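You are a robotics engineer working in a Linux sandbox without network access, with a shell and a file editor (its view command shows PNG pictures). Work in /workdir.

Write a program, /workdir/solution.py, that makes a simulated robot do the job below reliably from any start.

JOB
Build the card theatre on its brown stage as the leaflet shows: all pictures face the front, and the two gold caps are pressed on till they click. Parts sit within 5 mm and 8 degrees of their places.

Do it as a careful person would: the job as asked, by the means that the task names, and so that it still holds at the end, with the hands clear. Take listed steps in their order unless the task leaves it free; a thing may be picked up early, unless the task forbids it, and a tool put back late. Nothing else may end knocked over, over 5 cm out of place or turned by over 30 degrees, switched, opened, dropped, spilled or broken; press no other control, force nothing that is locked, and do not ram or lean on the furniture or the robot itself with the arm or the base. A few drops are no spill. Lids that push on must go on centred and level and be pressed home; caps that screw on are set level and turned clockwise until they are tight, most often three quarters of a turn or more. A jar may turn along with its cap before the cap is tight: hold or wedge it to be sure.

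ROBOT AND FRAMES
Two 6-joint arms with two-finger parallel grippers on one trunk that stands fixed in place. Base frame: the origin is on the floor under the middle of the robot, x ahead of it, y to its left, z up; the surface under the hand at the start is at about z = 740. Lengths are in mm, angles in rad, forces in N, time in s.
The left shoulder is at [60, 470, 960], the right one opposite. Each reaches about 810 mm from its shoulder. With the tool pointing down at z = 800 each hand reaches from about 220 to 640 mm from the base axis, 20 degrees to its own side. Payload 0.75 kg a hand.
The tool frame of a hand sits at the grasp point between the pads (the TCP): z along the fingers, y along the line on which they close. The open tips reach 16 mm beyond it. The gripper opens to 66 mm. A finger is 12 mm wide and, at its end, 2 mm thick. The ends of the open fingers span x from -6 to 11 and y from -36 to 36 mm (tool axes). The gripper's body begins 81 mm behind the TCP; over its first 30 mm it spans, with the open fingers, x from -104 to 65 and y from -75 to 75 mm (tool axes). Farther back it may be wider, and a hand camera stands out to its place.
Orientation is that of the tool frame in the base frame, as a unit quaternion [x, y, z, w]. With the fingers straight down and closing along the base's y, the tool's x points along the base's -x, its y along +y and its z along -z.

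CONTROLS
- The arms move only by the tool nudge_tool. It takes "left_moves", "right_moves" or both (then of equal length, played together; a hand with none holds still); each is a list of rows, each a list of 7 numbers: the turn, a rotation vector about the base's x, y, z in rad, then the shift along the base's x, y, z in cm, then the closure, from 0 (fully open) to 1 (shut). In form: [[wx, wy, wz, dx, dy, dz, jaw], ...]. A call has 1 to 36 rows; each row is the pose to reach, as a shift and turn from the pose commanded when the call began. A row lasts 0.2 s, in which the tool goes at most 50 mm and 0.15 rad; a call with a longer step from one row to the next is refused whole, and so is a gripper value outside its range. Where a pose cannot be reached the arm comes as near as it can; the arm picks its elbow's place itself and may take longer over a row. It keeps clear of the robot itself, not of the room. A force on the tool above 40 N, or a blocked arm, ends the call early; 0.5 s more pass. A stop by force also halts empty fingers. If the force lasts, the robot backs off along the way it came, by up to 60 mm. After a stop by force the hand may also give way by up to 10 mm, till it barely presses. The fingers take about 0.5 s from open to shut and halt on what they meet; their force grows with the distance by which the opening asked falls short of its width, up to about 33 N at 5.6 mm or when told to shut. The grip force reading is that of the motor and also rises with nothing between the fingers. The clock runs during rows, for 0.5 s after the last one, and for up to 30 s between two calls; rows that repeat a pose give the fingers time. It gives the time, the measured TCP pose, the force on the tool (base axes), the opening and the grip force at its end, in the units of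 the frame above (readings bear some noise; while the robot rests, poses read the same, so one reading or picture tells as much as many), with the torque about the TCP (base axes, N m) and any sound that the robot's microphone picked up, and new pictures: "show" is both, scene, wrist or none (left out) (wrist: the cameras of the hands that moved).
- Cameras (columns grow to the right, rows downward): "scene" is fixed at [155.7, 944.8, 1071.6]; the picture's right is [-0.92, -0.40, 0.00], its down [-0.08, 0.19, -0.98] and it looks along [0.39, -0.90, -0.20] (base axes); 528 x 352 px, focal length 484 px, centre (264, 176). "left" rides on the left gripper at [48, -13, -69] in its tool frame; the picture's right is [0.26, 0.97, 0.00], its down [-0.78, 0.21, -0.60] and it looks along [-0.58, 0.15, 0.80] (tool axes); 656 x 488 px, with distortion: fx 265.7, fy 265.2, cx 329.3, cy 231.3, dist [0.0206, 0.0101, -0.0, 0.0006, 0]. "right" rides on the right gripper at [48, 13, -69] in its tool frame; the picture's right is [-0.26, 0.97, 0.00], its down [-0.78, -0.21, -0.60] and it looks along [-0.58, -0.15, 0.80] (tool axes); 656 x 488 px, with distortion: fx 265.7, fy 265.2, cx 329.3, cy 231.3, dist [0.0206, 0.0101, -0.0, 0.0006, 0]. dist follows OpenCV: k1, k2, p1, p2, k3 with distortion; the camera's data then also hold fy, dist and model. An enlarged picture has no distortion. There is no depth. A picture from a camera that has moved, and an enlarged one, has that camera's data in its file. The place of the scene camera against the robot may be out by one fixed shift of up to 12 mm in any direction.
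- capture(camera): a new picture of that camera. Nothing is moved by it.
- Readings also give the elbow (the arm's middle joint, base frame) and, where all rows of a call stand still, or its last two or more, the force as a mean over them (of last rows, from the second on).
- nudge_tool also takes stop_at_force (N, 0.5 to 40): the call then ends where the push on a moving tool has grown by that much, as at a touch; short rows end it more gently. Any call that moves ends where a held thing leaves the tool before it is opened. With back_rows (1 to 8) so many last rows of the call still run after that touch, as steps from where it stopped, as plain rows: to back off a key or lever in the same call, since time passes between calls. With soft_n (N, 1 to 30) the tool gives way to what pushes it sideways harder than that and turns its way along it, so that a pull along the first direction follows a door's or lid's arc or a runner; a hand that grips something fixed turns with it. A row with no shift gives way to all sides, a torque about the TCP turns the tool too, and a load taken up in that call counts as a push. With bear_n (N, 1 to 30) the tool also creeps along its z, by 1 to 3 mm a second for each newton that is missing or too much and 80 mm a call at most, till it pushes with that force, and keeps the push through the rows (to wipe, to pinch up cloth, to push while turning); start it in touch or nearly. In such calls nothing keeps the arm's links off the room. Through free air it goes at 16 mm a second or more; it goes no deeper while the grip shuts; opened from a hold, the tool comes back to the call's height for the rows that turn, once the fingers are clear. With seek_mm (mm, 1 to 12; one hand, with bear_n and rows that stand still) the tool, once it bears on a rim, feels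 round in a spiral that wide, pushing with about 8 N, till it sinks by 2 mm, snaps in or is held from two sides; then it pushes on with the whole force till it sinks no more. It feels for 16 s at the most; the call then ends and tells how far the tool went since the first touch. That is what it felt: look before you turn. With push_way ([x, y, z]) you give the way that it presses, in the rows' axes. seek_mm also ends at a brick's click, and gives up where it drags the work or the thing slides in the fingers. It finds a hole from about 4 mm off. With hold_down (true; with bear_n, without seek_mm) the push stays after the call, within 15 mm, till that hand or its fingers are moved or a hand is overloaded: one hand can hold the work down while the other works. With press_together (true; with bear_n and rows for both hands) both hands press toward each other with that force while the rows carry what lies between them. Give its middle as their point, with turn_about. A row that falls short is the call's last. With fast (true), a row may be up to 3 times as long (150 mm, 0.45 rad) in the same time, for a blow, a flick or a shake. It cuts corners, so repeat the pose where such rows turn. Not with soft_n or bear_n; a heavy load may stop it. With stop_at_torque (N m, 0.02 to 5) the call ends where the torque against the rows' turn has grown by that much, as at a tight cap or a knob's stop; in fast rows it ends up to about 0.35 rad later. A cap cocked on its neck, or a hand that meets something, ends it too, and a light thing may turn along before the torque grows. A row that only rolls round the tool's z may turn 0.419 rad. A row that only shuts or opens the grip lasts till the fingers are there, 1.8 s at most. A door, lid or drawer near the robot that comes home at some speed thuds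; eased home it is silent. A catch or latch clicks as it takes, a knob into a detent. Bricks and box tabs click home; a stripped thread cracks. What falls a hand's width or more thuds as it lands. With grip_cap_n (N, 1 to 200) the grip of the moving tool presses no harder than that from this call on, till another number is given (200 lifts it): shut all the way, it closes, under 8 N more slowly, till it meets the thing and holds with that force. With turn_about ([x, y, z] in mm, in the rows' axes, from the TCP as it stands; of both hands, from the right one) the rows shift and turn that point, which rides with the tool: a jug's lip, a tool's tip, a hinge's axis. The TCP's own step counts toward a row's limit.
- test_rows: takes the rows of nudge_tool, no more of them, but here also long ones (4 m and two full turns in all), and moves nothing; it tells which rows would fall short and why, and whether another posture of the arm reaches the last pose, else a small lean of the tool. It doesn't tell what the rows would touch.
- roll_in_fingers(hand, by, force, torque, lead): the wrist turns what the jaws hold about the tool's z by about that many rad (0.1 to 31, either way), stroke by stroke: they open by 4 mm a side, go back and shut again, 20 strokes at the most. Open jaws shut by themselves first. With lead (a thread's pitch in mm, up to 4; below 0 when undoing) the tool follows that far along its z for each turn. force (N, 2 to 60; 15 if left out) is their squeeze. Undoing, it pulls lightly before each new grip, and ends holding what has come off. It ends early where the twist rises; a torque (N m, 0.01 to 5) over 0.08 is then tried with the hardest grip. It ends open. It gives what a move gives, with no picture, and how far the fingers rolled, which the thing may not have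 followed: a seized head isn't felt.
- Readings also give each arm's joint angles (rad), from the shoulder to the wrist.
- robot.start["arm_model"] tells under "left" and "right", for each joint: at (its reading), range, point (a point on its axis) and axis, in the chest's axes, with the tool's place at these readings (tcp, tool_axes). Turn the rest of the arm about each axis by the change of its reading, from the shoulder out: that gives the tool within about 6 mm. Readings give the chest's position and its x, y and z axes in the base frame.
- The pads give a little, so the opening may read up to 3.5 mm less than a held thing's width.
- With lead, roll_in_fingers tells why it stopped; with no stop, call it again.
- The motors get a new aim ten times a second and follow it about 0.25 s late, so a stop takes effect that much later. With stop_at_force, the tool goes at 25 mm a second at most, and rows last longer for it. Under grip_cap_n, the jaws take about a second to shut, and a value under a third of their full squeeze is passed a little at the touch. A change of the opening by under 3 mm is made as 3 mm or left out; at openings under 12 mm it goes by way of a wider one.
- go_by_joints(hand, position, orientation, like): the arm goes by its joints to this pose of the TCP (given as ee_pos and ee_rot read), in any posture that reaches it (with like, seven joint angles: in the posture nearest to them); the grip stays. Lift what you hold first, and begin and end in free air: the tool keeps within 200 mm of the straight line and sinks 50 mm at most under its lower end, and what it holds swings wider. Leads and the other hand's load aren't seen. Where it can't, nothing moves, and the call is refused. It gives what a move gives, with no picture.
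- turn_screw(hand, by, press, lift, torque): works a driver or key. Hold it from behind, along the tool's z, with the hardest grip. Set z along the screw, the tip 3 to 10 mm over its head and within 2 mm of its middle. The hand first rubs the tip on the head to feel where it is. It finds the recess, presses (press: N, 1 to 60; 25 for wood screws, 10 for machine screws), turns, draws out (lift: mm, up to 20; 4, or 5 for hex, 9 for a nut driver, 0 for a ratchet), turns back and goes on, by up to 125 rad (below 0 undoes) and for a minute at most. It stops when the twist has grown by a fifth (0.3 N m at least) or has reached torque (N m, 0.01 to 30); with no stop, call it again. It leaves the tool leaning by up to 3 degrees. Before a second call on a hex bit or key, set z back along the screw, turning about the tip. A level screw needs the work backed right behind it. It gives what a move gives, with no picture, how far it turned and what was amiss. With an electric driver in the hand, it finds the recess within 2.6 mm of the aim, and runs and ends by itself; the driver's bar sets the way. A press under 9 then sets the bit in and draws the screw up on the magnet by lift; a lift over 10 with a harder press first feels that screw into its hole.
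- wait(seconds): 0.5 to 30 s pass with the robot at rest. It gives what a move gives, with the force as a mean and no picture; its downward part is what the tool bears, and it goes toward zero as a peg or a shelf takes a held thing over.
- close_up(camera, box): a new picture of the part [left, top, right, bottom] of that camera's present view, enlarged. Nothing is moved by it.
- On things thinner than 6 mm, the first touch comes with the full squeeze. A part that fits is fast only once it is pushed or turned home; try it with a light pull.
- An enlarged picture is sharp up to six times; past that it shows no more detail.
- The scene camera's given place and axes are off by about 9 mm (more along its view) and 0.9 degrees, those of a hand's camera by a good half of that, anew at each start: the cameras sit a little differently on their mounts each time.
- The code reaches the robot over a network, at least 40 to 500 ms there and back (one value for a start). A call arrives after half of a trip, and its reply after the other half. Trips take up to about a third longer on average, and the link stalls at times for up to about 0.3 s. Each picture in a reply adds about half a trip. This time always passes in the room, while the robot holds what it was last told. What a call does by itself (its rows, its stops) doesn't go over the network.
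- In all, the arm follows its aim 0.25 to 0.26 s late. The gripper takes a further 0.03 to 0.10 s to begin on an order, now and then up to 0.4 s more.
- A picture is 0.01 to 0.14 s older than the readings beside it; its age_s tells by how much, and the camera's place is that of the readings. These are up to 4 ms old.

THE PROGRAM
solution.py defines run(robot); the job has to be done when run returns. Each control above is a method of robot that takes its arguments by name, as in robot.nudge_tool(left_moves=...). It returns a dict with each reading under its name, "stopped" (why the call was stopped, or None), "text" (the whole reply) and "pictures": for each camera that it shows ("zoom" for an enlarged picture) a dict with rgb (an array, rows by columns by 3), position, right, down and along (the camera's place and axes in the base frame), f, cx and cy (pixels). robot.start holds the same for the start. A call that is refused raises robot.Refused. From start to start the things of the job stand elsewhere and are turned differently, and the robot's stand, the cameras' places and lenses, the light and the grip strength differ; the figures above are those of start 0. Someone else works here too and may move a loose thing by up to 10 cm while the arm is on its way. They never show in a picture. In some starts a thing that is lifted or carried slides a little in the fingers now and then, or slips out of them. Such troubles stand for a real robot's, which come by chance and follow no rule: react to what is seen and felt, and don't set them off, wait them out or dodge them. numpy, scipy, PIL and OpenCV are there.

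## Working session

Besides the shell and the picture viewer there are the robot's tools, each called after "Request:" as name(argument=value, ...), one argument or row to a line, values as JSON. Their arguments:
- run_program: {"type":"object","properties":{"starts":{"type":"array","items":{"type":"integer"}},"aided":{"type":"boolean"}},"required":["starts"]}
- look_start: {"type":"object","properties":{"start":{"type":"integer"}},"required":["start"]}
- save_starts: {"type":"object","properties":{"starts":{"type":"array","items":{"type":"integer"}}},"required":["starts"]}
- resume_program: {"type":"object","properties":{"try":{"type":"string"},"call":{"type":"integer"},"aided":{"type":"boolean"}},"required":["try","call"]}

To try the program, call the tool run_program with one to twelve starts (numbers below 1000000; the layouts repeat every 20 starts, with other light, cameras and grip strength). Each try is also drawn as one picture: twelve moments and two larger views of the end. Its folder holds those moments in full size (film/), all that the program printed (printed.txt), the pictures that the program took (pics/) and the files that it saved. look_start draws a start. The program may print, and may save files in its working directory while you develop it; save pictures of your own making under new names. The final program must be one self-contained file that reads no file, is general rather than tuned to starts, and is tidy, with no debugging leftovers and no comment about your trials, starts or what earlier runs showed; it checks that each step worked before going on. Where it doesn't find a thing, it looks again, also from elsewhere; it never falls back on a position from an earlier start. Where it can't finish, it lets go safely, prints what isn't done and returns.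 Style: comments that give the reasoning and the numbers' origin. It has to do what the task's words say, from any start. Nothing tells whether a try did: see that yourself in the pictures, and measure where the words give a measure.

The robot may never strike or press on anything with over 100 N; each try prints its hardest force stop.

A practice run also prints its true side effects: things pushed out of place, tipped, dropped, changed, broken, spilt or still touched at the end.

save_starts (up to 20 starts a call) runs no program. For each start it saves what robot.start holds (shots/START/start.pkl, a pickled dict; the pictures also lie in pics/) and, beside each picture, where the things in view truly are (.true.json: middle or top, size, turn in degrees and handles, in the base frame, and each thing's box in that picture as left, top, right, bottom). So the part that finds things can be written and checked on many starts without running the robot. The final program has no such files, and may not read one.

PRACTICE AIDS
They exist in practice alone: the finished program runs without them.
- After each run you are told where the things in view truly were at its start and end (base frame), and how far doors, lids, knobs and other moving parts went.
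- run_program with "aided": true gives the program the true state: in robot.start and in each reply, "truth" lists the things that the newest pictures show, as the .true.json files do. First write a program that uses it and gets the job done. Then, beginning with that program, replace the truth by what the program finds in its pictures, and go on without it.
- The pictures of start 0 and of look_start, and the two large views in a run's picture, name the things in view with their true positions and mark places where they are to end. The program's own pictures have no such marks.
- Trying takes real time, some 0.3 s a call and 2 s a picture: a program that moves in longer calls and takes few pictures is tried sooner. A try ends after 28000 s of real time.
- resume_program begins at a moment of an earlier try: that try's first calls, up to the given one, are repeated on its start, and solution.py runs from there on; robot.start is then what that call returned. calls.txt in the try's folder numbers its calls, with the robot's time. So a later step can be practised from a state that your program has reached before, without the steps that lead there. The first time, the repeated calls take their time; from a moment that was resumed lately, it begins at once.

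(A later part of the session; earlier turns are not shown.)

```bash
cd /workdir && cat src/10_geometry.py src/20_kit.py src/25_parts.py
```

```text
import copy
import functools
import heapq

import cv2
import numpy as np
from scipy import ndimage
from scipy.spatial.distance import cdist
from scipy.spatial.transform import Rotation

DEG = np.pi / 180
EX, EY, EZ = np.eye(3)


# ----------------------------------------------------------------------------------------------
# Rigid motions: 4 x 4 matrices, lengths in mm
# ----------------------------------------------------------------------------------------------

def unit(v):
    v = np.asarray(v, float)
    return v / np.maximum(np.linalg.norm(v, axis=-1, keepdims=True), 1e-12)


def rot(vector):
    return cv2.Rodrigues(np.asarray(vector, float))[0]


def rotvec(matrix):
    return Rotation.from_matrix(matrix).as_rotvec()


def pose(position=(0, 0, 0), rotation=None):
    T = np.eye(4)
    T[:3, 3] = position
    if rotation is not None:
        T[:3, :3] = rotation
    return T


def inv(T):
    return pose(-T[:3, :3].T @ T[:3, 3], T[:3, :3].T)


def apply(T, points):
    return np.asarray(points, float) @ T[:3, :3].T + T[:3, 3]


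def moved(T, step):
    """T shifted by step[:3] and turned about its own origin by step[3:], both in outer axes."""
    return pose(T[:3, 3] + step[:3], rot(step[3:]) @ T[:3, :3])


def step_between(A, B):
    """The step for which moved(A, step) is B."""
    return np.r_[B[:3, 3] - A[:3, 3], rotvec(B[:3, :3] @ A[:3, :3].T)]


def shifted(T, shift):
    return pose(T[:3, 3] + shift, T[:3, :3])


def turn_about(point, vector):
    R = rot(vector)
    return pose(point - R @ point, R)


def firmness_about(T, frame, mm, degrees):
    """The inverse covariance of a step of T that shifts along and turns about a frame's axes by about so much."""
    R, J = frame[:3, :3], np.zeros((6, 6))
    J[:3, :3], J[3:, 3:], J[:3, 3:] = R, R, np.cross(R.T, T[:3, 3] - frame[:3, 3]).T
    return np.linalg.inv(J @ np.diag(np.r_[mm, np.multiply(degrees, DEG)] ** 2) @ J.T)


# ----------------------------------------------------------------------------------------------
# The arm's kinematics. The lengths are those of robot.start["arm_model"] with all joints at zero.
# ----------------------------------------------------------------------------------------------

UPPER_ARM = np.array([59.56, 0, 300.0])
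UPPER_LENGTH = np.linalg.norm(UPPER_ARM)
STRAIGHT_ELBOW = np.arctan2(UPPER_ARM[0], UPPER_ARM[2])
FOREARM = 300.0
WRIST_TO_TCP = 199.74
FINGERS_DOWN = np.diag([-1.0, 1, -1])


def rot_y(a):
    c, s = np.cos(a), np.sin(a)
    return np.array([[c, 0, s], [0, 1, 0], [-s, 0, c]])


def rot_z(a):
    c, s = np.cos(a), np.sin(a)
    return np.array([[c, -s, 0], [s, c, 0], [0, 0, 1]])


def arm_points(shoulder, q):
    """Elbow, wrist and tool pose for six joint angles."""
    R = rot_z(q[0]) @ rot_y(q[1])
    elbow = shoulder + R @ UPPER_ARM
    R = R @ rot_y(q[2])
    wrist = elbow + FOREARM * R[:, 2]
    R = R @ rot_z(q[3]) @ rot_y(q[4]) @ rot_z(q[5])
    return elbow, wrist, pose(wrist + WRIST_TO_TCP * R[:, 2], R)


def forward(shoulder, q):
    return arm_points(shoulder, q)[2]


def inverse(shoulder, T):
    """Joint angles with the elbow up; beyond the arm's reach, those of the straight arm."""
    w = T[:3, 3] - WRIST_TO_TCP * T[:3, 2] - shoulder
    bend = np.arccos(np.clip((w @ w - UPPER_LENGTH ** 2 - FOREARM ** 2) / (2 * UPPER_LENGTH * FOREARM), -1, 1))
    upper = np.arctan2(np.hypot(w[0], w[1]), w[2]) - np.arctan2(FOREARM * np.sin(bend),
                                                                UPPER_LENGTH + FOREARM * np.cos(bend))
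    waist = np.arctan2(w[1], w[0])
    M = (rot_z(waist) @ rot_y(upper + bend)).T @ T[:3, :3]
    return np.array([waist, upper - STRAIGHT_ELBOW, bend + STRAIGHT_ELBOW, np.arctan2(M[1, 2], M[0, 2]),
                     np.arccos(np.clip(M[2, 2], -1, 1)), np.arctan2(M[2, 1], -M[2, 0])])


# ----------------------------------------------------------------------------------------------
# The kit. Its frame has the origin in the middle of the mat's top, x toward the stage's back, y to
# the left and z up. All sizes are measured in pictures against the mat's 50 mm grid.
# ----------------------------------------------------------------------------------------------

MAT, GRID, PINE, WALNUT, SHADE = (135, 145, 152), (235, 238, 235), (245, 220, 160), (160, 115, 75), (45, 30, 20)
BOARD_DEPTH, BOARD_THICKNESS = 330.0, 16.0
MAT_HEIGHT = 740 + BOARD_THICKNESS
STAGE_TOP, APRON_TOP, RACK_TOP = 18.8, 10.0, 18.0
STAGE_ROWS = -33.0 + 21 * np.arange(7)
GRID_X, GRID_Y = -0.2 + 49.62 * np.arange(-3, 4), 49.85 * np.arange(-7.5, 8)
RACK_ROWS = -110.0 + 55 * np.arange(5)
# Solid blocks as (x from, x to, y from, y to, top): stage, apron, two racks and the stage's four cleats.
STAGE = (-45, 104.4, -109.4, 109.4, STAGE_TOP)
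APRON = (-75, -45, -110, 110, APRON_TOP)
RACKS = [(-124, 124, 157, 387, RACK_TOP), (-124, 124, -387, -157, RACK_TOP)]
CLEATS = [(-83, -76, -17, 17, 9), (106, 113, -17, 17, 9), (-2, 32, 111, 118, 9), (-2, 32, -118, -111, 9)]
BLOCKS = [STAGE, APRON] + RACKS + CLEATS
PEG = (-60.0, 35.0, 18.0)
# A slot is flanked by two stripes of colour: row, middle, length, colour.
MARKS = [(0, 80, 30, (245, 80, 70)), (0, -80, 30, (245, 80, 70)), (1, 0, 100, (105, 175, 250)),
         (2, -30, 16, (200, 240, 110)), (2, 22, 20, (255, 230, 100)), (3, 58, 34, (120, 220, 90)),
         (3, -58, 34, (120, 220, 90)), (4, 0, 80, (80, 235, 215)), (5, -58, 22, (255, 165, 90)),
         (5, -8, 28, (250, 250, 250)), (5, 50, 22, (255, 180, 225)), (6, 0, 160, (220, 240, 252))]
STRIPE = (2.7, 6.5)
SEAM = 2.15


class Edges:
    """Points on edges that a camera can find.

    point, along: where the edge is and its direction; inward: toward the side that has the colour
    inner; outer: the other side's colour (NaN if it can be anything); width: 0 for a step, else the
    width of a line of the colour inner; face, hidden: normals of faces that have to look toward and away
    from the camera for the edge to appear so (0 for none).
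    """
    FIELDS = ("point", "along", "inward", "inner", "outer", "width", "face", "hidden")

    def __init__(self, parts):
        for i, name in enumerate(self.FIELDS):
            setattr(self, name, np.concatenate([part[i] for part in parts]))

    @staticmethod
    def line(a, b, inward, inner, outer=None, width=0.0, face=(0, 0, 0), hidden=(0, 0, 0), spacing=2.5, trim=0.7):
        a, b = np.asarray(a, float), np.asarray(b, float)
        length = np.linalg.norm(b - a)
        n = max(1, int((length - 2 * trim) / spacing))
        at = trim + (length - 2 * trim) * (np.arange(n) + 0.5) / n
        outer = [np.nan] * 3 if outer is None else outer
        rest = [np.tile(np.asarray(v, float), (n, 1)) for v in (unit(b - a), inward, inner, outer, face, hidden)]
        return [a + at[:, None] * unit(b - a), *rest[:4], np.full(n, width), *rest[4:]]

    def pick(self, which):
        return Edges([[getattr(self, name)[which] for name in self.FIELDS]])


def kit_edges():
    line, parts = Edges.line, []
    for x in GRID_X:
        parts.append(line((x, -385, 0), (x, 385, 0), EX, GRID, MAT, 1.0, spacing=4))
    for y in GRID_Y:
        parts.append(line((-155, y, 0), (155, y, 0), EY, GRID, MAT, 1.0))
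    for row, y, length, colour in MARKS:
        x, y0, y1, z = STAGE_ROWS[row], y - length / 2, y + length / 2, STAGE_TOP
        for s in (-1, 1):
            near, far = x + s * STRIPE[0], x + s * STRIPE[1]
            parts.append(line((far, y0, z), (far, y1, z), -s * EX, colour, WALNUT))
            parts.append(line((near, y0, z), (near, y1, z), s * EX, colour, SHADE, spacing=5))
            parts.append(line((near, y0, z), (far, y0, z), EY, colour, WALNUT, spacing=0.8, trim=1.0))
            parts.append(line((near, y1, z), (far, y1, z), -EY, colour, WALNUT, spacing=0.8, trim=1.0))
    for row, x in enumerate(STAGE_ROWS):
        ends = [-110] + sorted(y + s * (n / 2 + 3) for r, y, n, _ in MARKS if r == row for s in (-1, 1)) + [110]
        for y0, y1 in zip(ends[::2], ends[1::2]):
            for s in (-SEAM, SEAM):
                parts.append(line((x + s, y0, STAGE_TOP), (x + s, y1, STAGE_TOP), EX, SHADE, WALNUT, 0.6, spacing=6))
    for block in [STAGE, APRON] + RACKS:
        x0, x1, y0, y1, z = block
        wood = PINE if block in RACKS else WALNUT
        for a, b, out in (((x0, y0), (x0, y1), -EX), ((x1, y0), (x1, y1), EX),
                          ((x0, y0), (x1, y0), -EY), ((x0, y1), (x1, y1), EY)):
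            if a[0] == b[0] == STAGE[0]:
                continue
            parts.append(line((*a, z), (*b, z), -out, wood, MAT, hidden=out))
            parts.append(line((*a, z), (*b, z), -out, wood, np.multiply(wood, 0.6), face=out))
    for x0, x1, y0, y1, z in RACKS:
        for x in RACK_ROWS:
            for s in (-SEAM, SEAM):
                parts.append(line((x + s, y0, z), (x + s, y1, z), EX, (190, 150, 80), PINE, 0.6, spacing=5))
    return Edges(parts)


def kit_colours():
    """Points on the kit's upper faces with their colours, for finding it roughly."""
    points, colours = [], []
    for x in np.arange(-152, 160, 16.0):
        for y in np.arange(-216, 220, 16.0):
            under = [b for b in BLOCKS if b[0] < x < b[1] and b[2] < y < b[3]]
            if not any(abs(x - STAGE_ROWS[r]) < 8 and abs(y - m) < n / 2 + 2 for r, m, n, _ in MARKS):
                points.append((x, y, under[0][4] if under else 0))
                colours.append(MAT if not under else WALNUT if under[0] in (STAGE, APRON) else PINE)
    for row, middle, length, colour in MARKS:
        for y in np.linspace(3 - length / 2, length / 2 - 3, int(length / 8) + 1):
            for s in (-1, 1):
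                points.append((STAGE_ROWS[row] + s * np.mean(STRIPE), middle + y, STAGE_TOP))
                colours.append(0.7 * np.array(colour) + 0.3 * np.array(WALNUT))
    return np.array(points), np.array(colours, float)


KIT_EDGES = kit_edges()
ON_STAGE = (np.abs(KIT_EDGES.point[:, 1]) < RACKS[0][2] - 1) & (KIT_EDGES.point[:, 2] > 1)
KIT_POINTS, KIT_COLOURS = kit_colours()

# The finger, measured from its outline at three openings: its end lies 16 mm beyond the TCP, spans x from
# -1.4 to 8.6 mm and is 1.6 mm thick; the slopes are per mm behind the end. The pads meet at their ends.
OPENING, FINGER_END = 66.0, 16.0
PINCH = np.array([3.6, 0, FINGER_END])
PAD_SLOPE = 0.0914


def finger_corner(side, gap, near, outside, back):
    """A corner of one finger's cross-section, so far back from its end, in the tool frame."""
    x = 8.57 + 0.214 * back if near else -1.4 - 0.3415 * back
    y = gap / 2 + (1.62 + 0.405 * back if outside else PAD_SLOPE * back)
    return np.array([x, side * y, FINGER_END - back])


def finger_edges(gap):
    parts, dark, light = [], (30, 30, 30), (190, 180, 160)
    for s in (-1, 1):
        middle = np.mean([finger_corner(s, gap, n, o, b) for n in (0, 1) for o in (0, 1) for b in (0, 12)], 0)
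        for a, b in (((1, 1, 3), (1, 1, 38)), ((0, 0, 2), (0, 0, 38)), ((0, 0, 0), (1, 0, 0))):
            a, b = finger_corner(s, gap, *a), finger_corner(s, gap, *b)
            inward = middle - a - unit(b - a) * ((middle - a) @ unit(b - a))
            parts.append(Edges.line(a, b, unit(inward), dark, light, spacing=1.0))
    return Edges(parts)


# ----------------------------------------------------------------------------------------------
# The parts. A card's frame has the origin in the middle of its lower edge and the kit's axes when
# the card stands upright with its picture to the front. Outlines are (to the right, up) in mm.
# ----------------------------------------------------------------------------------------------

def oval(u, v, half_width, half_height=None, corners=16, phase=0.0):
    a = 2 * np.pi * (np.arange(corners) + phase) / corners
    return np.c_[u + half_width * np.cos(a), v + (half_height or half_width) * np.sin(a)]


def mirrored(*right_half, u=0.0):
    """The outline whose right half is given from the bottom up."""
    half = np.array(right_half, float)
    return np.r_[half, (half * [-1, 1])[half[:, 0] > 0][::-1]] + [u, 0]


def notch(u, top, depth, mouth=4):
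    """A V-mouthed notch in a top edge, from right to left."""
    side = [(4.6, top), (1.3, top - mouth), (1.3, top - depth)]
    return [(u + du, v) for du, v in side] + [(u - du, v) for du, v in side[::-1]]


def heel(u):
    """The chamfered lower right corner of a card."""
    return [(u - 2, 0), (u, 3)]


class Part:
    """pose: where it was last seen, in the kit's frame; goal: its place; entry: how far it sinks in there.

    ends: the two ends of the edge that it rests on; play: how far off they may be, across and along that edge,
    when it is lowered (about half of what its place's bevels take in); sway: how far that place has shifted
    toward the back because the walls lean.
    """
    pose, built, sway, bevel, sweeps = None, False, 0.0, 1.5, False
    # Up to this lean a card goes all the way into its slot.
    UPRIGHT = 3 * DEG

    def __init__(self, name, goal, entry, ends):
        self.name, self.goal, self.on_stage, self.entry = name, goal, goal, entry
        self.ends = np.array([ends, np.multiply(ends, [1, -1, 1])], float)
        self.seat = self.ends.mean(0)

    def above_goal(self, height, lean=0.0):
        """Its pose with the seat that high above the mouth of its place, leaning toward its picture's side."""
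        return shifted(self.goal, (self.sway, 0, self.entry + height)) @ turn_about(self.seat, -lean * EY)

    def sinks(self, lean):
        """How deep it is lowered before it is let go. Below its bevel, a slot is 0.6 mm wider than a card."""
        return min(self.entry - 1.5, self.bevel + 0.6 / max(lean, 1e-3))

    def between_fingers(self, T):
        """The pose in the tool frame that shut fingers give it, if they found it at T."""
        return shifted(T, -apply(T, self.middle)[1] * EY)

    def off_mouth(self, T):
        """For both ends at the pose T: how far across, along and above the mouth of its place they are."""
        return apply(inv(self.above_goal(0)) @ T, self.ends) - self.ends


class Card(Part):
    """A 2 mm card, given as coloured polygons (counter-clockwise) that are painted in their order."""
    PIXELS_PER_MM = 4
    thickness, opening, most_lean, play, sweeps = 2.0, 15.0, 40 * DEG, (0.9, 1.5), True

    def __init__(self, name, goal, entry, shapes, ends=None):
        shapes = [(colour, np.asarray(outline, float)) for colour, outline in shapes]
        corners = np.concatenate([outline for _, outline in shapes])
        self.low, self.high = corners.min(0) - 30, corners.max(0) + 30
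        self.middle = np.array([0, 0, corners[:, 1].max() / 2])
        self.foot = np.abs(corners[corners[:, 1] < 8, 0]).max()
        super().__init__(name, goal, entry, ends or (0, self.foot - 2, 0))
        layers = np.zeros(self._cell(self.high)[::-1] + 1, np.uint8)
        for i, (_, outline) in enumerate(shapes):
            cv2.fillPoly(layers, [self._cell(outline).astype(np.int32)], i + 1)
        self.field = (ndimage.distance_transform_edt(layers == 0) - ndimage.distance_transform_edt(layers))
        self.field /= self.PIXELS_PER_MM
        colours = np.array([[np.nan] * 3] + [colour for colour, _ in shapes])
        lines = []
        for colour, outline in shapes:
            outline = np.c_[-np.ones(len(outline)), -outline[:, 0], outline[:, 1]]
            for a, b in zip(outline, np.roll(outline, -1, 0)):
                lines.append(Edges.line(a, b, unit(np.cross(b - a, EX)), colour, spacing=1.5))
        edges = Edges(lines)
        inner, edges.outer = (colours[self._look_up(layers, edges.point + s * edges.inward)] for s in (0.55, -0.55))
        self.front = edges.pick((inner == edges.inner).all(1) & (inner != edges.outer).any(1))
        self.rim = self.front.pick(np.isnan(self.front.outer[:, 0]))
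        self.points = self.rim.point[np.unique(self.rim.point // 6, axis=0, return_index=True)[1]] * [0, 1, 1]
        self.radius = np.linalg.norm(self.points - self.middle, axis=1).max()

    def _cell(self, flat):
        return np.round((np.clip(flat, self.low, self.high) - self.low) * self.PIXELS_PER_MM).astype(int)

    def _look_up(self, table, points):
        cell = self._cell(points[..., 1:] * [-1, 1])
        return table[cell[..., 1], cell[..., 0]]

    def outside(self, points):
        """How far outside the outline points lie, seen from the front; below 0 inside."""
        flat = points[..., 1:] * [-1, 1]
        return self._look_up(self.field, points) + np.linalg.norm(flat - np.clip(flat, self.low, self.high), axis=-1)

    def distance(self, points):
        return np.hypot(np.maximum(self.outside(points), 0), np.maximum(np.abs(points[..., 0]) - 1, 0))

    def between_fingers(self, T):
        sine = np.cross(T[:3, 0], EY) * np.sign(T[1, 0])
        return super().between_fingers(turn_about(PINCH, unit(sine) * np.arcsin(np.linalg.norm(sine))) @ T)

    def hides(self, eye, points):
        hidden = np.zeros(len(points), bool)
        for x in (-2, 0, 2):
            share = (x - points[:, 0]) / (eye[0] - points[:, 0] + 1e-9)
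            hidden |= (share > 0) & (share < 1) & (self.outside(points + share[:, None] * (eye - points)) < 1.5)
        return hidden

    def edges(self, eye):
        return self.front.pick(unit(eye - self.front.point)[:, 0] < -0.04)

    def grips(self, sign):
        """Tool poses in the card's frame that pinch it flat, with the camera on the lower side, and their costs."""
        depths = np.arange(-150.0, 150)
        # The part of the fingers that presses, with a margin for missing the aim.
        pad = np.array([(x, 0, z) for x in (-7, -4, 0, 4, 7) for z in (2, -1, -4, -7, -10)])
        for tilt in np.arange(0, 81, 8) * DEG:
            R = rot(-sign * tilt * EX) @ rot_z(-sign * 90 * DEG) @ FINGERS_DOWN
            for aside in np.arange(-120, 121, 3 if self.radius < 60 else 6):
                line = self.middle + aside * R[:, 0] + depths[:, None] * R[:, 2]
                inside = np.flatnonzero(self.outside(line) < 0)
                for pinch in line[inside[0] + np.array([7, 11, 16, 23])] if len(inside) else ():
                    bare = (self.outside(pinch + pad @ R.T) > 0).mean()
                    # Far from the middle, friction in a slot would turn the card in the fingers.
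                    if bare < 0.4:
                        yield pose(pinch - R @ PINCH, R), 3 * bare + 0.5 * (pinch[1] / 50) ** 2


class Wall(Card):
    """A card that carries the roof."""


class RoofCard(Card):
    play, bevel, sweeps = (1.5, 1.5), 4.0, False


class Rail(RoofCard):
    most_lean = Part.UPRIGHT


class Bunting(RoofCard):
    """It hangs by its ears, so it rights itself."""
    most_lean = 20 * DEG


class Cap(Part):
    """A domed cap; its frame has the origin in the middle of its open end."""
    GOLD = (190, 140, 40)
    # Radius and height along its side.
    PROFILE = np.array([(9, 0), (9, 4), (9, 8), (9, 11), (7.6, 14.5), (5, 17), (0, 18)], float)
    middle, radius, foot, thickness = np.array([0, 0, 9.0]), 13.0, 4.0, 18.0
    opening, most_lean, play = 36.0, 0.0, (0.8, 0.8)
    points = np.r_[np.c_[oval(0, 0, 9), np.zeros(16)], [(0, 0, 18)]]

    def distance(self, points):
        return np.hypot(np.maximum(np.hypot(points[..., 0], points[..., 1]) - 9, 0),
                        np.maximum(np.abs(points[..., 2] - 9) - 9, 0))

    def hides(self, eye, points):
        way = unit(eye - points)
        along = np.maximum(((self.middle - points) * way).sum(1), 0)
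        return np.linalg.norm(points + along[:, None] * way - self.middle, axis=1) < self.radius

    def edges(self, eye):
        """Its outline as seen from the eye: the convex hull of rings round it."""
        rings = np.concatenate([np.c_[oval(0, 0, r, corners=48), np.full(48, z)] for r, z in self.PROFILE])
        sight = unit(self.middle - eye)
        across = np.linalg.svd(sight[None])[2][1:]
        flat = (rings - eye) @ across.T / ((rings - eye) @ sight)[:, None]
        hull = rings[cv2.convexHull(1000 * flat.astype(np.float32), returnPoints=False).ravel()]
        lines = []
        for a, b in zip(hull, np.roll(hull, -1, 0)):
            inward = np.cross(b - a, unit(a - eye))
            if np.linalg.norm(inward) > 0.3:
                lines.append(Edges.line(a, b, unit(inward) * np.sign(inward @ (self.middle - a)), self.GOLD,
                                        spacing=1.0, trim=0))
        return Edges(lines)

    def grips(self, sign):
        for turn in np.arange(0, 46, 15) * DEG:
            for tilt in np.arange(0, 49, 4) * DEG:
                R = rot_z(-sign * turn) @ rot_y(-tilt) @ FINGERS_DOWN
                yield pose(9 * EZ - R @ (PINCH - 4 * EZ), R), 0.1 * turn


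SLOT_DEPTH, NOTCH_DEPTH, EAR_NOTCH, WALL_HEIGHT, RAIL_HEIGHT, EAR_HEIGHT = 14.0, 9.0, 7.0, 135.0, 27.0, 24.0
# From the roof's middle to the walls and to the rails.
WALL_X, RAIL_Y = 63.0, 78.0


def waves(colour, count, top):
    middles = 20 * np.arange(count)[::-1] - 10 * (count - 1)
    crest = ((10, -5.2), (7.4, -2.4), (4, -0.6), (0, 0), (-4, -0.6), (-7.4, -2.4))
    outline = mirrored(*heel(10 * count), *[(u + du, top + dv) for u in middles for du, dv in crest if u + du >= 0])
    foam = mirrored((0, -5.4), (4, -5.8), (7.9, -7.8), (7, -5.6), (4, -3.8), (0, -3.2))
    return [(colour, outline)] + [((225, 235, 230), foam + (u, top)) for u in middles]


def duck():
    outline = [(-10, 3), (-8, 0), *heel(10), (10, 29.3), (15.8, 34.6), (15.8, 41), (13.2, 43.8), (15.7, 44.7),
               (19.1, 49), (19.1, 54.5), (15.7, 59), (10.6, 60.6), (5.6, 59), (2.4, 54.5), (2.4, 48.3), (0, 48.7),
               (-10, 46.8), (-13.6, 43.7), (-22, 50), (-16, 38), (-16, 34.6), (-10, 29.3)]
    return [((240, 185, 30), outline), ((245, 120, 35), [(19.1, 48.5), (26.5, 49.8), (19.1, 54)]),
            ((205, 140, 20), oval(-2, 38, 9, 5))]


def frog():
    green = (70, 135, 50)
    return ([(green, mirrored(*heel(8), (8, 28.4), (14.2, 34.5), (14.2, 42), (9, 47.5), (0, 50.2))),
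             ((175, 200, 120), oval(0, 34, 7, 5))]
            + [(colour, oval(u, 50.2, r, corners=n, phase=0.5)) for u in (-7, 7)
               for colour, r, n in ((green, 5, 8), ((215, 215, 200), 3.6, 16), ((35, 32, 25), 1.8, 12))])


def boat():
    return [((210, 208, 192), mirrored(*heel(14), (14, 49.5), (0, 74))),
            ((190, 50, 40), mirrored((14, 36), (24, 49.5)))]


def reeds():
    stalks = ((-11, 68.7), (0, 60.7), (11, 53))
    outline = [(-17, 3), (-15, 0), *heel(17), (17, 50), (15, 59), (11, 63.5), (7, 59), (5.5, 50), (4, 67), (0, 71.3),
               (-4, 67), (-5.5, 53), (-7, 75), (-11, 79.3), (-15, 75), (-17, 52)]
    return ([((75, 140, 55), outline)] + [((50, 80, 35), mirrored((0.7, 4), (0.7, v), u=u)) for u, v in stalks]
            + [((125, 80, 45), oval(u, v, 3, 8)) for u, v in stalks])


def tree(crown, dots):
    return ([((135, 85, 48), mirrored(*heel(11), (11, 60))), (crown, oval(0, 74, 22, corners=12, phase=0.5)),
             (crown, mirrored((0, 51), (6, 51.8), (11, 53.8), (11, 60)))]
            + [(dots, oval(u, v, 2.9)) for u, v in oval(0, 74, 13, corners=6, phase=0.287)])


def backdrop():
    top = [(100, WALL_HEIGHT)] + notch(RAIL_Y, WALL_HEIGHT, NOTCH_DEPTH)
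    return [((185, 220, 238), mirrored((100, 40), *top)),
            ((120, 185, 70), [(-100, 40), (100, 40), (100, 55), (80, 59.6), (60, 61), (40, 59.6), (22, 56), (11, 52),
                              (0, 58.7), (-25, 66.8), (-50, 69.4), (-75, 66.8), (-100, 58.7)]),
            ((60, 135, 190), mirrored(*heel(80), (80, 15.3), (100, 15.3), (100, 40)))]


def arch():
    return ([((225, 55, 45), mirrored((0, 100), (40, 100), (65, 70), (65, 3), (67, 0), *heel(95), (95, 15.3),
                                      (100, 15.3), (100, WALL_HEIGHT), *notch(RAIL_Y, WALL_HEIGHT, NOTCH_DEPTH))),
             ((250, 200, 70), mirrored((100, 108), (100, 111)))]
            + [((250, 200, 70), oval(u, 120, 3)) for u in range(-60, 61, 15)])


def rail():
    under = [(u, -v) for u, v in notch(WALL_X, 0, NOTCH_DEPTH, 5)[::-1]]
    return [((125, 82, 48), mirrored(*under, (78, 0), (78, RAIL_HEIGHT), *notch(21, RAIL_HEIGHT, EAR_NOTCH)))]


def bunting(colour, flags):
    return ([(colour, mirrored(*heel(75), (75, EAR_HEIGHT), (90, EAR_HEIGHT), (90, 38)))]
            + [(flags, mirrored((0, 4), (7, 22), u=u)) for u in range(-63, 64, 18)])


def leaflet():
    """The parts in the order of the leaflet's steps, with their places."""
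    floor = STAGE_TOP - SLOT_DEPTH
    rails = floor + WALL_HEIGHT - 2 * NOTCH_DEPTH

    def slotted(name, row, y, shapes, kind=Card):
        return kind(name, pose((STAGE_ROWS[row], y, floor)), SLOT_DEPTH, shapes)

    def hung(name, row, shapes):
        goal = pose((STAGE_ROWS[row], 0, rails + RAIL_HEIGHT - EAR_NOTCH - EAR_HEIGHT))
        return Bunting(name, goal, EAR_NOTCH, shapes, (0, RAIL_Y, EAR_HEIGHT))

    def roof(name, s):
        goal = pose((STAGE_ROWS[3], s * RAIL_Y, rails), rot_z(s * 90 * DEG))
        return Rail(name, goal, 2 * NOTCH_DEPTH, rail(), (0, WALL_X, 0))

    def cap(name, s):
        return Cap(name, pose((PEG[0], s * PEG[1], APRON_TOP)), PEG[2] - APRON_TOP, (0, 0, 0))

    return [cap("right cap", -1), cap("left cap", 1),
            slotted("blue waves", 1, 0, waves((50, 110, 190), 5, 30)),
            slotted("teal waves", 4, 0, waves((50, 160, 140), 4, 38)),
            slotted("boat", 5, -8, boat()), slotted("frog", 2, -30, frog()), slotted("duck", 2, 22, duck()),
            slotted("left reeds", 3, 58, reeds()), slotted("right reeds", 3, -58, reeds()),
            slotted("autumn tree", 5, -58, tree((245, 125, 40), (220, 55, 45))),
            slotted("blossom tree", 5, 50, tree((245, 160, 185), (250, 250, 245))),
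            slotted("backdrop", 6, 0, backdrop(), Wall), slotted("arch", 0, 0, arch(), Wall),
            roof("right rail", -1), roof("left rail", 1),
            hung("purple bunting", 4, bunting((140, 80, 155), (235, 170, 30))),
            hung("cream bunting", 2, bunting((235, 220, 165), (205, 50, 40)))]
```

```bash
cd /workdir && cat src/30_vision.py src/40_arm.py src/45_hand.py
```

```text
# ----------------------------------------------------------------------------------------------
# Pictures: fitting known shapes to edges
# ----------------------------------------------------------------------------------------------

class View:
    """One picture with its lens. `place` is the camera's pose in the kit's frame, once that is known."""

    def __init__(self, picture):
        self.rgb = picture["rgb"].astype(np.float32)
        self.f = np.array([picture["f"], picture.get("fy", picture["f"])])
        self.centre = np.array([picture["cx"], picture["cy"]]) - 0.5
        self.dist = np.array(picture.get("dist", np.zeros(5)), float)
        self.size = np.array(self.rgb.shape[1::-1])
        self.place = np.eye(4)
        self.blind = np.zeros(self.rgb.shape[:2], np.uint8)

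    def project(self, points):
        """Pixels of points given in the camera's frame."""
        z = np.maximum(points[..., 2], 1e-3)
        x, y = np.clip(points[..., 0] / z, -9, 9), np.clip(points[..., 1] / z, -9, 9)
        k1, k2, p1, p2, k3 = self.dist
        r2 = np.minimum(x * x + y * y, 3)
        g = 1 + r2 * (k1 + r2 * (k2 + r2 * k3))
        bent = np.stack([x * g + 2 * p1 * x * y + p2 * (r2 + 2 * x * x),
                         y * g + p1 * (r2 + 2 * y * y) + 2 * p2 * x * y], -1)
        return bent * self.f + self.centre

    def pixels(self, points):
        return self.project(apply(inv(self.place), points))

    def rays(self, pixels):
        flat = ((np.asarray(pixels, float) - self.centre) / self.f).reshape(-1, 1, 2)
        flat = cv2.undistortPoints(flat, np.eye(3), self.dist).reshape(-1, 2)
        return unit(np.c_[flat, np.ones(len(flat))]) @ self.place[:3, :3].T

    def shows(self, pixels, margin=4):
        inside = ((pixels > margin) & (pixels < self.size - 1 - margin)).all(-1)
        at = np.clip(pixels, 0, self.size - 1).astype(int)
        return inside & (self.blind[at[..., 1], at[..., 0]] == 0)

    def sample(self, pixels, image=None):
        pixels = pixels.astype(np.float32)
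        return cv2.remap(self.rgb if image is None else image, pixels[..., 0], pixels[..., 1], cv2.INTER_LINEAR,
                         borderMode=cv2.BORDER_REPLICATE)

    def mask_fingers(self, mount, gap):
        """Mark the hand's own fingers, from 3 mm outside their outline, as a part that shows nothing."""
        for s in (-1, 1):
            corners = [finger_corner(s, gap, n, o, b) for n in (0, 1) for o in (0, 1) for b in range(0, 77, 4)]
            corners = np.array(corners + [(32, s * (gap / 2 + y), -48) for y in (6, 24)])
            corners[:, 1] = s * np.minimum(s * corners[:, 1], gap / 2 + 25)
            hull = cv2.convexHull(np.clip(self.project(apply(inv(mount), corners)), -5000, 5000).astype(np.int32))
            cv2.fillConvexPoly(self.blind, hull, 1)
        self.blind = cv2.dilate(self.blind, np.ones((2 * int(self.f[0] / 65) + 1,) * 2, np.uint8))


def behind_blocks(eye, points, blocks=BLOCKS):
    """Which points of the kit's frame the kit's own blocks hide from the eye."""
    hidden = np.zeros(len(points), bool)
    way = eye - points
    way[np.abs(way) < 1e-9] = 1e-9
    for x0, x1, y0, y1, top in blocks:
        a, b = (np.array([x0, y0, -1]) - points) / way, (np.array([x1, y1, top - 0.3]) - points) / way
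        hidden |= np.maximum(np.minimum(a, b).max(1), 0) < np.maximum(a, b).min(1)
    return hidden


class Search:
    """The edges of one body in one view: for each point, how edge-like the picture is across it."""
    PITCH = 0.5

    def __init__(self, view, edges, to_camera, reach):
        self.view = view
        eye = inv(to_camera)[:3, 3]
        sight = unit(eye - edges.point)
        cam = apply(to_camera, edges.point)
        at = view.project(cam)
        keep = (cam[:, 2] > 20) & view.shows(at)
        keep &= ((sight * edges.face).sum(1) >= 0.04 * np.abs(edges.face).max(1))
        keep &= ((sight * edges.hidden).sum(1) <= 0)
        edges, cam, at = edges.pick(keep), cam[keep], at[keep]
        R = to_camera[:3, :3]
        along = view.project(cam + 0.1 * edges.along @ R.T) - at
        inward = view.project(cam + 0.1 * edges.inward @ R.T) - at
        normal = unit(along)[:, ::-1] * [1, -1]
        scale = (normal * inward).sum(1) / 0.1
        normal *= -np.sign(scale)[:, None]
        # Points that crowd within 3 px tell the same; lines much under a pixel wide flicker.
        key = np.c_[at // 3, np.round(normal * 1.4)].astype(int)
        keep = np.zeros(len(at), bool)
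        keep[np.unique(key, axis=0, return_index=True)[1]] = True
        keep &= (edges.width == 0) | (edges.width * np.abs(scale) > 0.55)
        self.edges, self.at, self.normal, scale = edges.pick(keep), at[keep], normal[keep], np.abs(scale[keep])
        self.count = len(self.at)
        self.offsets, self.strength = np.zeros((self.count, 3)), np.zeros((self.count, 3))
        if self.count:
            self._find_peaks(reach, self.edges.width * scale)

    def _find_peaks(self, reach, widths):
        e, pad = self.edges, 14
        steps = np.arange(-int(reach / self.PITCH) - pad, int(reach / self.PITCH) + pad + 1) * self.PITCH
        line = self.at[:, None] + steps[None, :, None] * self.normal[:, None]
        tangent = (self.normal[:, ::-1] * [1, -1])[:, None]
        colours = sum(self.view.sample(line + k * tangent) for k in (-1, 0, 1)) / 3
        slope = ndimage.gaussian_filter1d(colours, 1.6, axis=1, order=1) * 5
        size = np.linalg.norm(slope, axis=2)
        contrast = unit(np.nan_to_num(e.outer - e.inner))[:, None]
        score = size * np.clip(2.5 * (slope * contrast).sum(2) / (size + 1e-6) - 0.75, 0, 1)
        # Against an unknown background only the hue on the inner side can be tested.
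        free = np.isnan(e.outer[:, 0])
        off_hue = np.linalg.norm(unit(colours + 25) - unit(e.inner + 25)[:, None], axis=2)
        inside, outside = np.roll(off_hue, 4, 1), np.roll(off_hue, -4, 1)
        score[free] = size[free]
        trust = np.where(free[:, None], np.exp(-(inside / 0.25) ** 2) * np.clip(1 + 15 * (outside - inside), 0.1, 1), 1)
        bright = ndimage.gaussian_filter1d(-(colours * contrast).sum(2), 1.6, axis=1)
        for lo, hi, k in ((0, 2, 4), (2, 4, 7), (4, 99, 12)):
            some = (widths > lo) & (widths <= hi)
            b = ndimage.gaussian_filter1d(bright[some], k / 5, axis=1)
            left, right = b - np.roll(b, k, 1), b - np.roll(b, -k, 1)
            score[some] = left + right
            trust[some] = np.clip(4 * np.minimum(left, right) / (np.abs(left + right) + 1e-6) - 0.6, 0, 1)
        peak = (score > np.roll(score, 1, 1)) & (score >= np.roll(score, -1, 1)) & self.view.shows(line, 1)
        peak[:, :pad] = peak[:, -pad:] = False
        merit = np.where(peak, score * trust, 0)
        best = np.argsort(-merit, axis=1)[:, :3].clip(1, len(steps) - 2)
        before, top, after = (np.take_along_axis(score, best + k, 1) for k in (-1, 0, 1))
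        fine = np.clip(0.5 * (before - after) / np.minimum(before - 2 * top + after, -1e-6), -1, 1)
        self.offsets = steps[best] + self.PITCH * fine
        # Grain and wood pattern reach a contrast of about 10 grey levels.
        merit = np.maximum(np.take_along_axis(merit, best, 1) - 10, 0)
        self.strength = merit / (merit + 20) * np.sqrt(merit / (merit[:, :1] + 1e-6))

    def misfit(self, to_camera, spread):
        """For each point: the distance in px to its likeliest edge, and how far to trust that."""
        now = ((self.view.project(apply(to_camera, self.edges.point)) - self.at) * self.normal).sum(1)
        gaps = self.offsets - now[:, None]
        weights = self.strength / (1 + (gaps / (2 * spread)) ** 2) ** 2
        best = weights.argmax(1)[:, None]
        return np.take_along_axis(gaps, best, 1)[:, 0], np.take_along_axis(weights, best, 1)[:, 0]

    def slopes(self, camera, body):
        """How each point's offset changes with a step of the body, as moved() takes it."""
        points = apply(body, self.edges.point)
        cam = apply(inv(camera), points)
        at = self.view.project(cam)
        g = np.stack([((self.view.project(cam + 0.01 * camera[k, :3]) - at) * self.normal).sum(1) / 0.01
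                      for k in range(3)], 1)
        return np.c_[g, np.cross(points - body[:3, 3], g)]


class Fit:
    """A body's pose fitted to its edges in some views.

    sights: (view, the camera's pose, edges); guess and firmness: the pose expected and the inverse of its
    covariance; reaches: how far to search in each round, in px of a picture that isn't enlarged.
    """

    def __init__(self, sights, guess, firmness, reaches, start=None):
        self.pose = guess if start is None else start
        for reach in reaches:
            searches = [(Search(view, edges, inv(camera) @ self.pose, reach * max(1, view.f[0] / 400)), camera)
                        for view, camera, edges in sights]
            searches = [(s, camera) for s, camera in searches if s.count]
            for spread in np.geomspace(reach / 2, max(reach / 8, 0.35), 5):
                self.firmness, pull = firmness.copy(), firmness @ step_between(self.pose, guess)
                for s, camera in searches:
                    px = spread * max(1, s.view.f[0] / 500)
                    gap, weight = s.misfit(inv(camera) @ self.pose, px)
                    # Neighbouring points share their errors, so four of them count as one.
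                    J, weight = s.slopes(camera, self.pose), weight / (4 * px ** 2)
                    self.firmness += J.T @ (J * weight[:, None])
                    pull += J.T @ (weight * gap)
                self.pose = moved(self.pose, np.linalg.solve(self.firmness, pull))
        self.searches, self.expected, self.found = searches, 0, 0
        for s, camera in searches:
            px = max(1, s.view.f[0] / 500)
            gap, weight = s.misfit(inv(camera) @ self.pose, px)
            s.hit = (np.abs(gap) < 0.9 * px) & (weight > 0.1)
            self.expected += s.count
            self.found += int(s.hit.sum())
        self.share = self.found / max(self.expected, 1)


def colour_features(rgb):
    log = np.log(rgb + 20)
    return np.stack([log[..., 0] - log[..., 1], log[..., 1] - log[..., 2], 0.3 * log.mean(-1)], -1).astype(np.float32)


def likeness(view, features, kits):
    """How well the kit's colours match the picture, for each of many poses of it in the camera's frame."""
    wanted, out = colour_features(KIT_COLOURS), []
    for some in np.array_split(kits, len(kits) // 500 + 1):
        cam = np.einsum("nij,pj->npi", some[:, :3, :3], KIT_POINTS, optimize=True) + some[:, None, :3, 3]
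        at = view.project(cam)
        seen = (view.shows(at, 0) & (cam[..., 2] > 20))[..., None]
        count = seen.sum(1, keepdims=True) + 1e-6
        a, b = view.sample(at, features) * seen, wanted * seen
        a, b = (a - a.sum(1, keepdims=True) / count) * seen, (b - b.sum(1, keepdims=True) / count) * seen
        match = (a * b).sum((1, 2)) / np.sqrt((a * a).sum((1, 2)) * (b * b).sum((1, 2)) + 1e-6)
        out.append(match * (count.ravel() / len(KIT_POINTS)) ** 0.3)
    return np.concatenate(out)


def match_colours(view, kit, spread, rng):
    """Improve a rough pose of the kit in the camera's frame by random search; spread is in the kit's axes."""
    mean, root = np.zeros(6), np.diag(spread)
    px_per_mm = view.f[0] / np.linalg.norm(kit[:3, 3])
    for blur in (9, 9, 6, 6, 4, 4, 3, 3, 2, 2, 1.5, 1.5, 1.5, 1.5):
        features = colour_features(cv2.GaussianBlur(view.rgb, (0, 0), blur * px_per_mm))
        steps = mean + rng.standard_normal((400, 6)) @ root.T
        score = likeness(view, features, np.array([kit @ moved(np.eye(4), s) for s in steps]))
        best = steps[np.argsort(0.002 * ((steps / spread) ** 2).sum(1) - score)[:40]]
        root = np.linalg.cholesky((best - mean).T @ (best - mean) / len(best) + np.diag(spread * 0.02) ** 2)
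        mean = best.mean(0)
    return kit @ moved(np.eye(4), mean)


def find_mount(picture, gap, mount):
    """The camera's true pose in the tool's frame, from the outline of the black fingers in its picture."""
    view = View(picture)
    view.rgb = np.repeat(2 * np.clip(view.rgb.max(2, keepdims=True), 0, 110), 3, axis=2)
    firmness = np.diag(1 / np.array([6, 6, 6, 0.5 * DEG, 0.5 * DEG, 0.5 * DEG]) ** 2)
    edges = finger_edges(gap)
    fits = [Fit([(view, np.eye(4), edges)], inv(mount), firmness, (40, 16, 6, 3), shifted(inv(mount), shift))
            for shift in np.r_[np.zeros((1, 3)), 7 * np.eye(3), -7 * np.eye(3)]]
    fit = Fit([(View(picture), np.eye(4), edges)], inv(mount), firmness, (3, 2), max(fits, key=lambda f: f.found).pose)
    return inv(fit.pose), fit.share


def evidence(view, edges, poses, blur):
    """For each of many poses of a body: how much of its edges the picture shows within about `blur` mm."""
    edges = edges.pick(slice(None, None, len(edges.point) // 120 + 1))
    reach = np.median(np.linalg.norm(poses[:, :3, 3] - view.place[:3, 3], axis=1))
    image = cv2.GaussianBlur(view.rgb, (0, 0), max(0.4 * blur * view.f[0] / reach, 0.5))
    scores = []
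    for to_camera in np.array_split(inv(view.place) @ poses, len(poses) // 3000 + 1):
        at = [view.project((edges.point + s * edges.inward) @ to_camera[:, :3, :3].transpose(0, 2, 1)
                           + to_camera[:, None, :3, 3]) for s in (blur, -blur)]
        inner, outer = (view.sample(a, image) for a in at)
        seen = view.shows(at[0])
        hue = np.exp(-(np.linalg.norm(unit(inner + 25) - unit(edges.inner + 25), axis=2) / 0.16) ** 2)
        way = (unit(outer - inner) * unit(np.nan_to_num(edges.outer - edges.inner))).sum(2)
        way = np.where(np.isnan(edges.outer[:, 0]), 1, np.clip(2 * way - 0.5, 0, 1))
        score = hue * way * np.tanh(np.linalg.norm(outer - inner, axis=2) / 45) ** 2
        scores.append((score * seen).sum(1) / np.maximum(seen.sum(1), 0.7 * len(edges.point)))
    return np.concatenate(scores)

# ----------------------------------------------------------------------------------------------
# One arm, in the terms of its own readings
# ----------------------------------------------------------------------------------------------

class Setback(Exception):
    """A step didn't work out."""


class Arm:
    """Moves an arm so that its reading, not just its command, gets where it should.

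    A joint sags under the arm's weight, and follows its command only once that is ahead by more than its
    friction allows. Both are added to the commands.
    """
    # Fitted to commands and readings in free air: rad per mm of the weight's lever, and rad to either side.
    SAG = np.array([0, 41, 36, 95, 65, 0]) * 1e-6
    PLAY = np.array([5.2, 14.3, 9.2, 3.6, 2.6, 6.0]) * 1e-3
    # The straight arm's wrist is 605.8 mm from the shoulder; a row beyond that would end its call.
    LONGEST = 604.5

    def __init__(self, robot, side):
        self.robot, self.side = robot, side
        self.sign = 1 if side == "left" else -1
        self.signs = np.array([-self.sign, 1, 1, -self.sign, 1, -self.sign])
        model = robot.start["arm_model"][side]
        self.shoulder = np.round(robot.start["chest position"]) + model["point"][1]
        self.jaw, self.aim, self.other = 0.0, None, None
        self.note(robot.start)

    def call(self, control, **arguments):
        """An arm at rest creeps, so both arms take in every reply."""
        reply = control(**arguments)
        self.note(reply)
        self.other.note(reply)

    def note(self, reply):
        """Take in a reading. The angles come in steps of 1.5 mrad, so they are refined with the tool's pose."""
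        self.reply, self.gap = reply, reply[self.side + "_finger_gap"]
        q = np.array(reply[self.side + "_joint angles"])[[0, 1, 3, 4, 5, 6]] * self.signs
        read = pose(reply[self.side + "_ee_pos"], Rotation.from_quat(reply[self.side + "_ee_rot"]).as_matrix())
        T, noise = forward(self.shoulder, q), np.array([0.1] * 3 + [0.001] * 3)
        J = np.array([step_between(T, forward(self.shoulder, q + 1e-5 * e)) / noise / 1e-5 for e in np.eye(6)])
        self.q = q + np.linalg.solve(J @ J.T + np.eye(6) / 0.0006 ** 2, J @ (step_between(T, read) / noise))
        self.pose = forward(self.shoulder, self.q)

    def sag(self, q):
        def height(angles):
            return apply(forward(self.shoulder, angles), -100 * EZ)[2]

        return self.SAG * (np.array([height(q + 1e-4 * e) for e in np.eye(6)]) - height(q)) / 1e-4

    def within_reach(self, T):
        wrist = T[:3, 3] - WRIST_TO_TCP * T[:3, 2] - self.shoulder
        return shifted(T, -unit(wrist) * max(np.linalg.norm(wrist) - self.LONGEST, 0))

    def set_aim(self):
        """Rows count from the commanded pose, which no reading tells; a move by the joints sets it."""
        self.aim = self.within_reach(forward(self.shoulder, self.q + self.sag(self.q)))
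        self.call(self.robot.go_by_joints, hand=self.side, position=self.aim[:3, 3].tolist(),
                  orientation=Rotation.from_matrix(self.aim[:3, :3]).as_quat().tolist(),
                  like=list(self.reply[self.side + "_joint angles"]))

    def relax(self):
        """Stop pushing, so that the hand doesn't spring off when the fingers open."""
        self.send(line_to(self.aim, forward(self.shoulder, self.q + self.sag(self.q)), 48, 0.145))

    def send(self, aims, **options):
        """Command these poses, one row each. Returns whether they all ran."""
        for first in range(0, len(aims), 36):
            some = [self.within_reach(T) for T in aims[first:first + 36]]
            steps = [step_between(self.aim, T) for T in some]
            rows = [np.r_[s[3:], s[:3] / 10, self.jaw].tolist() for s in steps]
            self.call(self.robot.nudge_tool, **{self.side + "_moves": rows}, **options)
            self.aim = some[-1]
            if self.reply["stopped"] or "bear_n" in options:
                self.aim = self.pose
                return False
        return True

    def follow(self, poses, insist=0.0, **options):
        """Make the reading pass through these poses, one row each.

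        insist: the share of the joints' present lag beyond their play that is taken to last.
        """
        aims, q = [self.aim], self.q
        lag = inverse(self.shoulder, self.aim) - q - self.sag(q)
        ahead = np.clip(lag, -self.PLAY, self.PLAY)
        extra = insist * (lag - ahead)
        for T in poses:
            turn = inverse(self.shoulder, T) - q
            share = np.clip(np.abs(turn) / 0.0007 - 0.3, 0, 1)
            q, ahead = q + turn, ahead + share * (np.sign(turn) * self.PLAY - ahead)
            aims += line_to(aims[-1], forward(self.shoulder, q + self.sag(q) + ahead + extra), 48, 0.145)
        return self.send(aims[1:], **options)


def line_to(A, B, mm, rad):
    """Poses from A (left out) straight to B, at most so far apart."""
    step = step_between(A, B)
    n = int(max(np.linalg.norm(step[:3]) / mm, np.linalg.norm(step[3:]) / rad)) + 1
    return [moved(A, step * k / n) for k in range(1, n + 1)]

# ----------------------------------------------------------------------------------------------
# The hands, in the kit's frame
# ----------------------------------------------------------------------------------------------

class Calibration:
    """A Kalman filter, fed by every picture, for what ties the readings to the kit's frame.

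    The state: a step of the kit's pose, then for each arm the errors of its six joint readings and a step of
    its tool. The wrist's readings are out by some degrees, the other joints' by about half a degree.
    """
    ARM = [0.009] * 3 + [0.035] * 3 + [1.0] * 3 + [0.006] * 3
    # What such a model leaves unexplained from one posture to the next.
    REST = np.array([0.5] * 3 + [0.002] * 3)

    def __init__(self):
        self.kit, self.state = pose((500, 0, MAT_HEIGHT)), np.zeros(30)
        self.covariance = np.diag(np.array([30, 30, 6, 0.003, 0.003, 0.08] + 2 * self.ARM) ** 2)

    def kit_pose(self):
        return moved(self.kit, self.state[:6])


class Hand(Arm):
    """An arm with its fingers and camera.

    load: the part that it holds; grip: that part's pose in the tool frame; doubt: by how many rad the part may
    have turned in the fingers since it was last seen.
    """
    # Up to this distance between shoulder and wrist the arm can still be steered finely.
    STRETCH = 595.0

    def __init__(self, robot, side, calibration):
        super().__init__(robot, side)
        self.calibration, self.own = calibration, slice(6, 18) if side == "left" else slice(18, 30)
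        picture = robot.start["pictures"][side]
        u, _, v = np.linalg.svd(np.array([picture["right"], picture["down"], picture["along"]]).T)
        self.mount = inv(self.pose) @ pose(picture["position"], u @ v)
        self.rest, self.rest_at = np.zeros(6), np.zeros(3)
        self.load, self.grip, self.doubt = None, None, 0.0

    def true_pose(self, state):
        own = state[self.own]
        return (inv(moved(self.calibration.kit, state[:6])) @ forward(self.shoulder, self.q + own[:6])
                @ moved(np.eye(4), own[6:]))

    def rest_near(self, T):
        """What the last picture showed beyond the model; it holds only near where it was taken."""
        return self.rest * np.exp(-(np.linalg.norm(T[:3, 3] - self.rest_at) / 80) ** 2)

    @property
    def tool(self):
        T = self.true_pose(self.calibration.state)
        return moved(T, self.rest_near(T))

    def in_base(self, T):
        return self.calibration.kit_pose() @ T @ inv(moved(np.eye(4), self.calibration.state[self.own][6:]))

    def joints_for(self, T):
        return inverse(self.shoulder, self.in_base(moved(T, -self.rest_near(T)))) - self.calibration.state[self.own][:6]

    def to_wrist(self, T):
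        """From the shoulder to the wrist, for one tool pose or many."""
        return T[..., :3, 3] - WRIST_TO_TCP * T[..., :3, 2] - apply(inv(self.calibration.kit_pose()), self.shoulder)

    def stretch(self, T):
        return np.linalg.norm(self.to_wrist(T), axis=-1)

    def drawn_in(self, T):
        return shifted(T, -unit(self.to_wrist(T) * [1, 1, 0]) * max(self.stretch(T) - self.STRETCH - 5, 0))

    def at_ease(self, T):
        """Whether a pose is well inside the joints' ranges and away from the straight wrist."""
        q = self.joints_for(T)
        return (self.stretch(T) < self.STRETCH + 7 and np.linalg.norm(self.to_wrist(T)[:2]) > 150 and q[1] < 1.2
                and abs(q[3]) < 2.4 and 0.2 < q[4] < 2.12 and abs(q[5]) < 2.9)

    def move(self, poses, **options):
        if not self.follow([forward(self.shoulder, self.joints_for(T)) for T in poses], **options):
            raise Setback(f"the {self.side} arm was stopped: {self.reply['stopped']}")

    def go_straight(self, T, mm=6):
        self.move(line_to(self.tool, T, mm, mm / 150))

    def steer(self, T, near_enough, tries=8):
        """Aim at a nearby pose again and again; friction leaves each try about a millimetre off."""
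        for _ in range(tries):
            if near_enough():
                return True
            self.move([T], insist=0.5)
        return near_enough()

    def settle_at(self, T, mm):
        return self.steer(T, lambda: np.linalg.norm(apply(self.tool, PINCH) - apply(T, PINCH)) < mm, 4)

    def open_to(self, gap):
        self.jaw = 1 - gap / OPENING
        self.send([self.aim])

    def rest_a_moment(self):
        self.call(self.robot.wait, seconds=0.5)

    @functools.lru_cache(64)
    def body(self, gap):
        """Balls (x, y, z, radius) that cover the hand, in the tool's frame."""
        fingers = [(*np.mean([finger_corner(s, gap, n, outside, back) for n in near], 0), 0.05 * back)
                   for s in (-1, 1) for back in (0, 4, 8, 14, 21, 30, 40, 50) for outside in (0, 1)
                   for near in ([0], [1], [0, 1])]
        knuckles = [(x, s * (gap / 2 + 13), z, 14) for s in (-1, 1) for x in (-11, 11) for z in (-44, -60)]
        rail = [(x, y, -86, 19) for x in (-6, 6) for y in range(-60, 61, 15)]
        camera = [(50, -13 * self.sign, -78, 17), (30, -13 * self.sign, -82, 10)]
        housing = [(x, y, z, 27) for x, z in ((-85, -112), (-62, -124)) for y in (-5, 5)]
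        wrist = [(-6, 0, z, 35) for z in range(-200, -119, 20)]
        return np.array(fingers + knuckles + rail + camera + housing + wrist)

    def laden_body(self):
        body = self.body(round(max(self.gap, OPENING * (1 - self.jaw))))
        if not self.load:
            return body
        points = apply(self.grip, self.load.points)
        return np.r_[body, np.c_[points, 1 + self.doubt * np.linalg.norm(points - PINCH, axis=1)]]

    def balls(self, T=None, body=None):
        """The hand and forearm in the kit's frame."""
        T, body = self.tool if T is None else T, self.body(round(self.gap)) if body is None else body
        elbow, wrist, _ = arm_points(self.shoulder, inverse(self.shoulder, self.in_base(T)))
        forearm = apply(inv(self.calibration.kit_pose()), np.linspace(wrist, elbow, 9))
        return np.r_[np.c_[apply(T, body[:, :3]), body[:, 3]], np.c_[forearm, np.full(9, 38)]]


def gap_between(a, b):
    return (cdist(a[:, :3], b[:, :3]) - a[:, 3:] - b[:, 3]).min()


def behind_balls(eye, points, balls):
    way, far = unit(points - eye), np.linalg.norm(points - eye, axis=1)
    centres = balls[:, :3] - eye
    along = way @ centres.T
    near_ray = (centres ** 2).sum(1) - along ** 2 < (balls[:, 3] + np.clip(3 + 2 * balls[:, 3], 0, 6)) ** 2
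    return (near_ray & (along > 0) & (along < far[:, None] + 3)).any(1)
```

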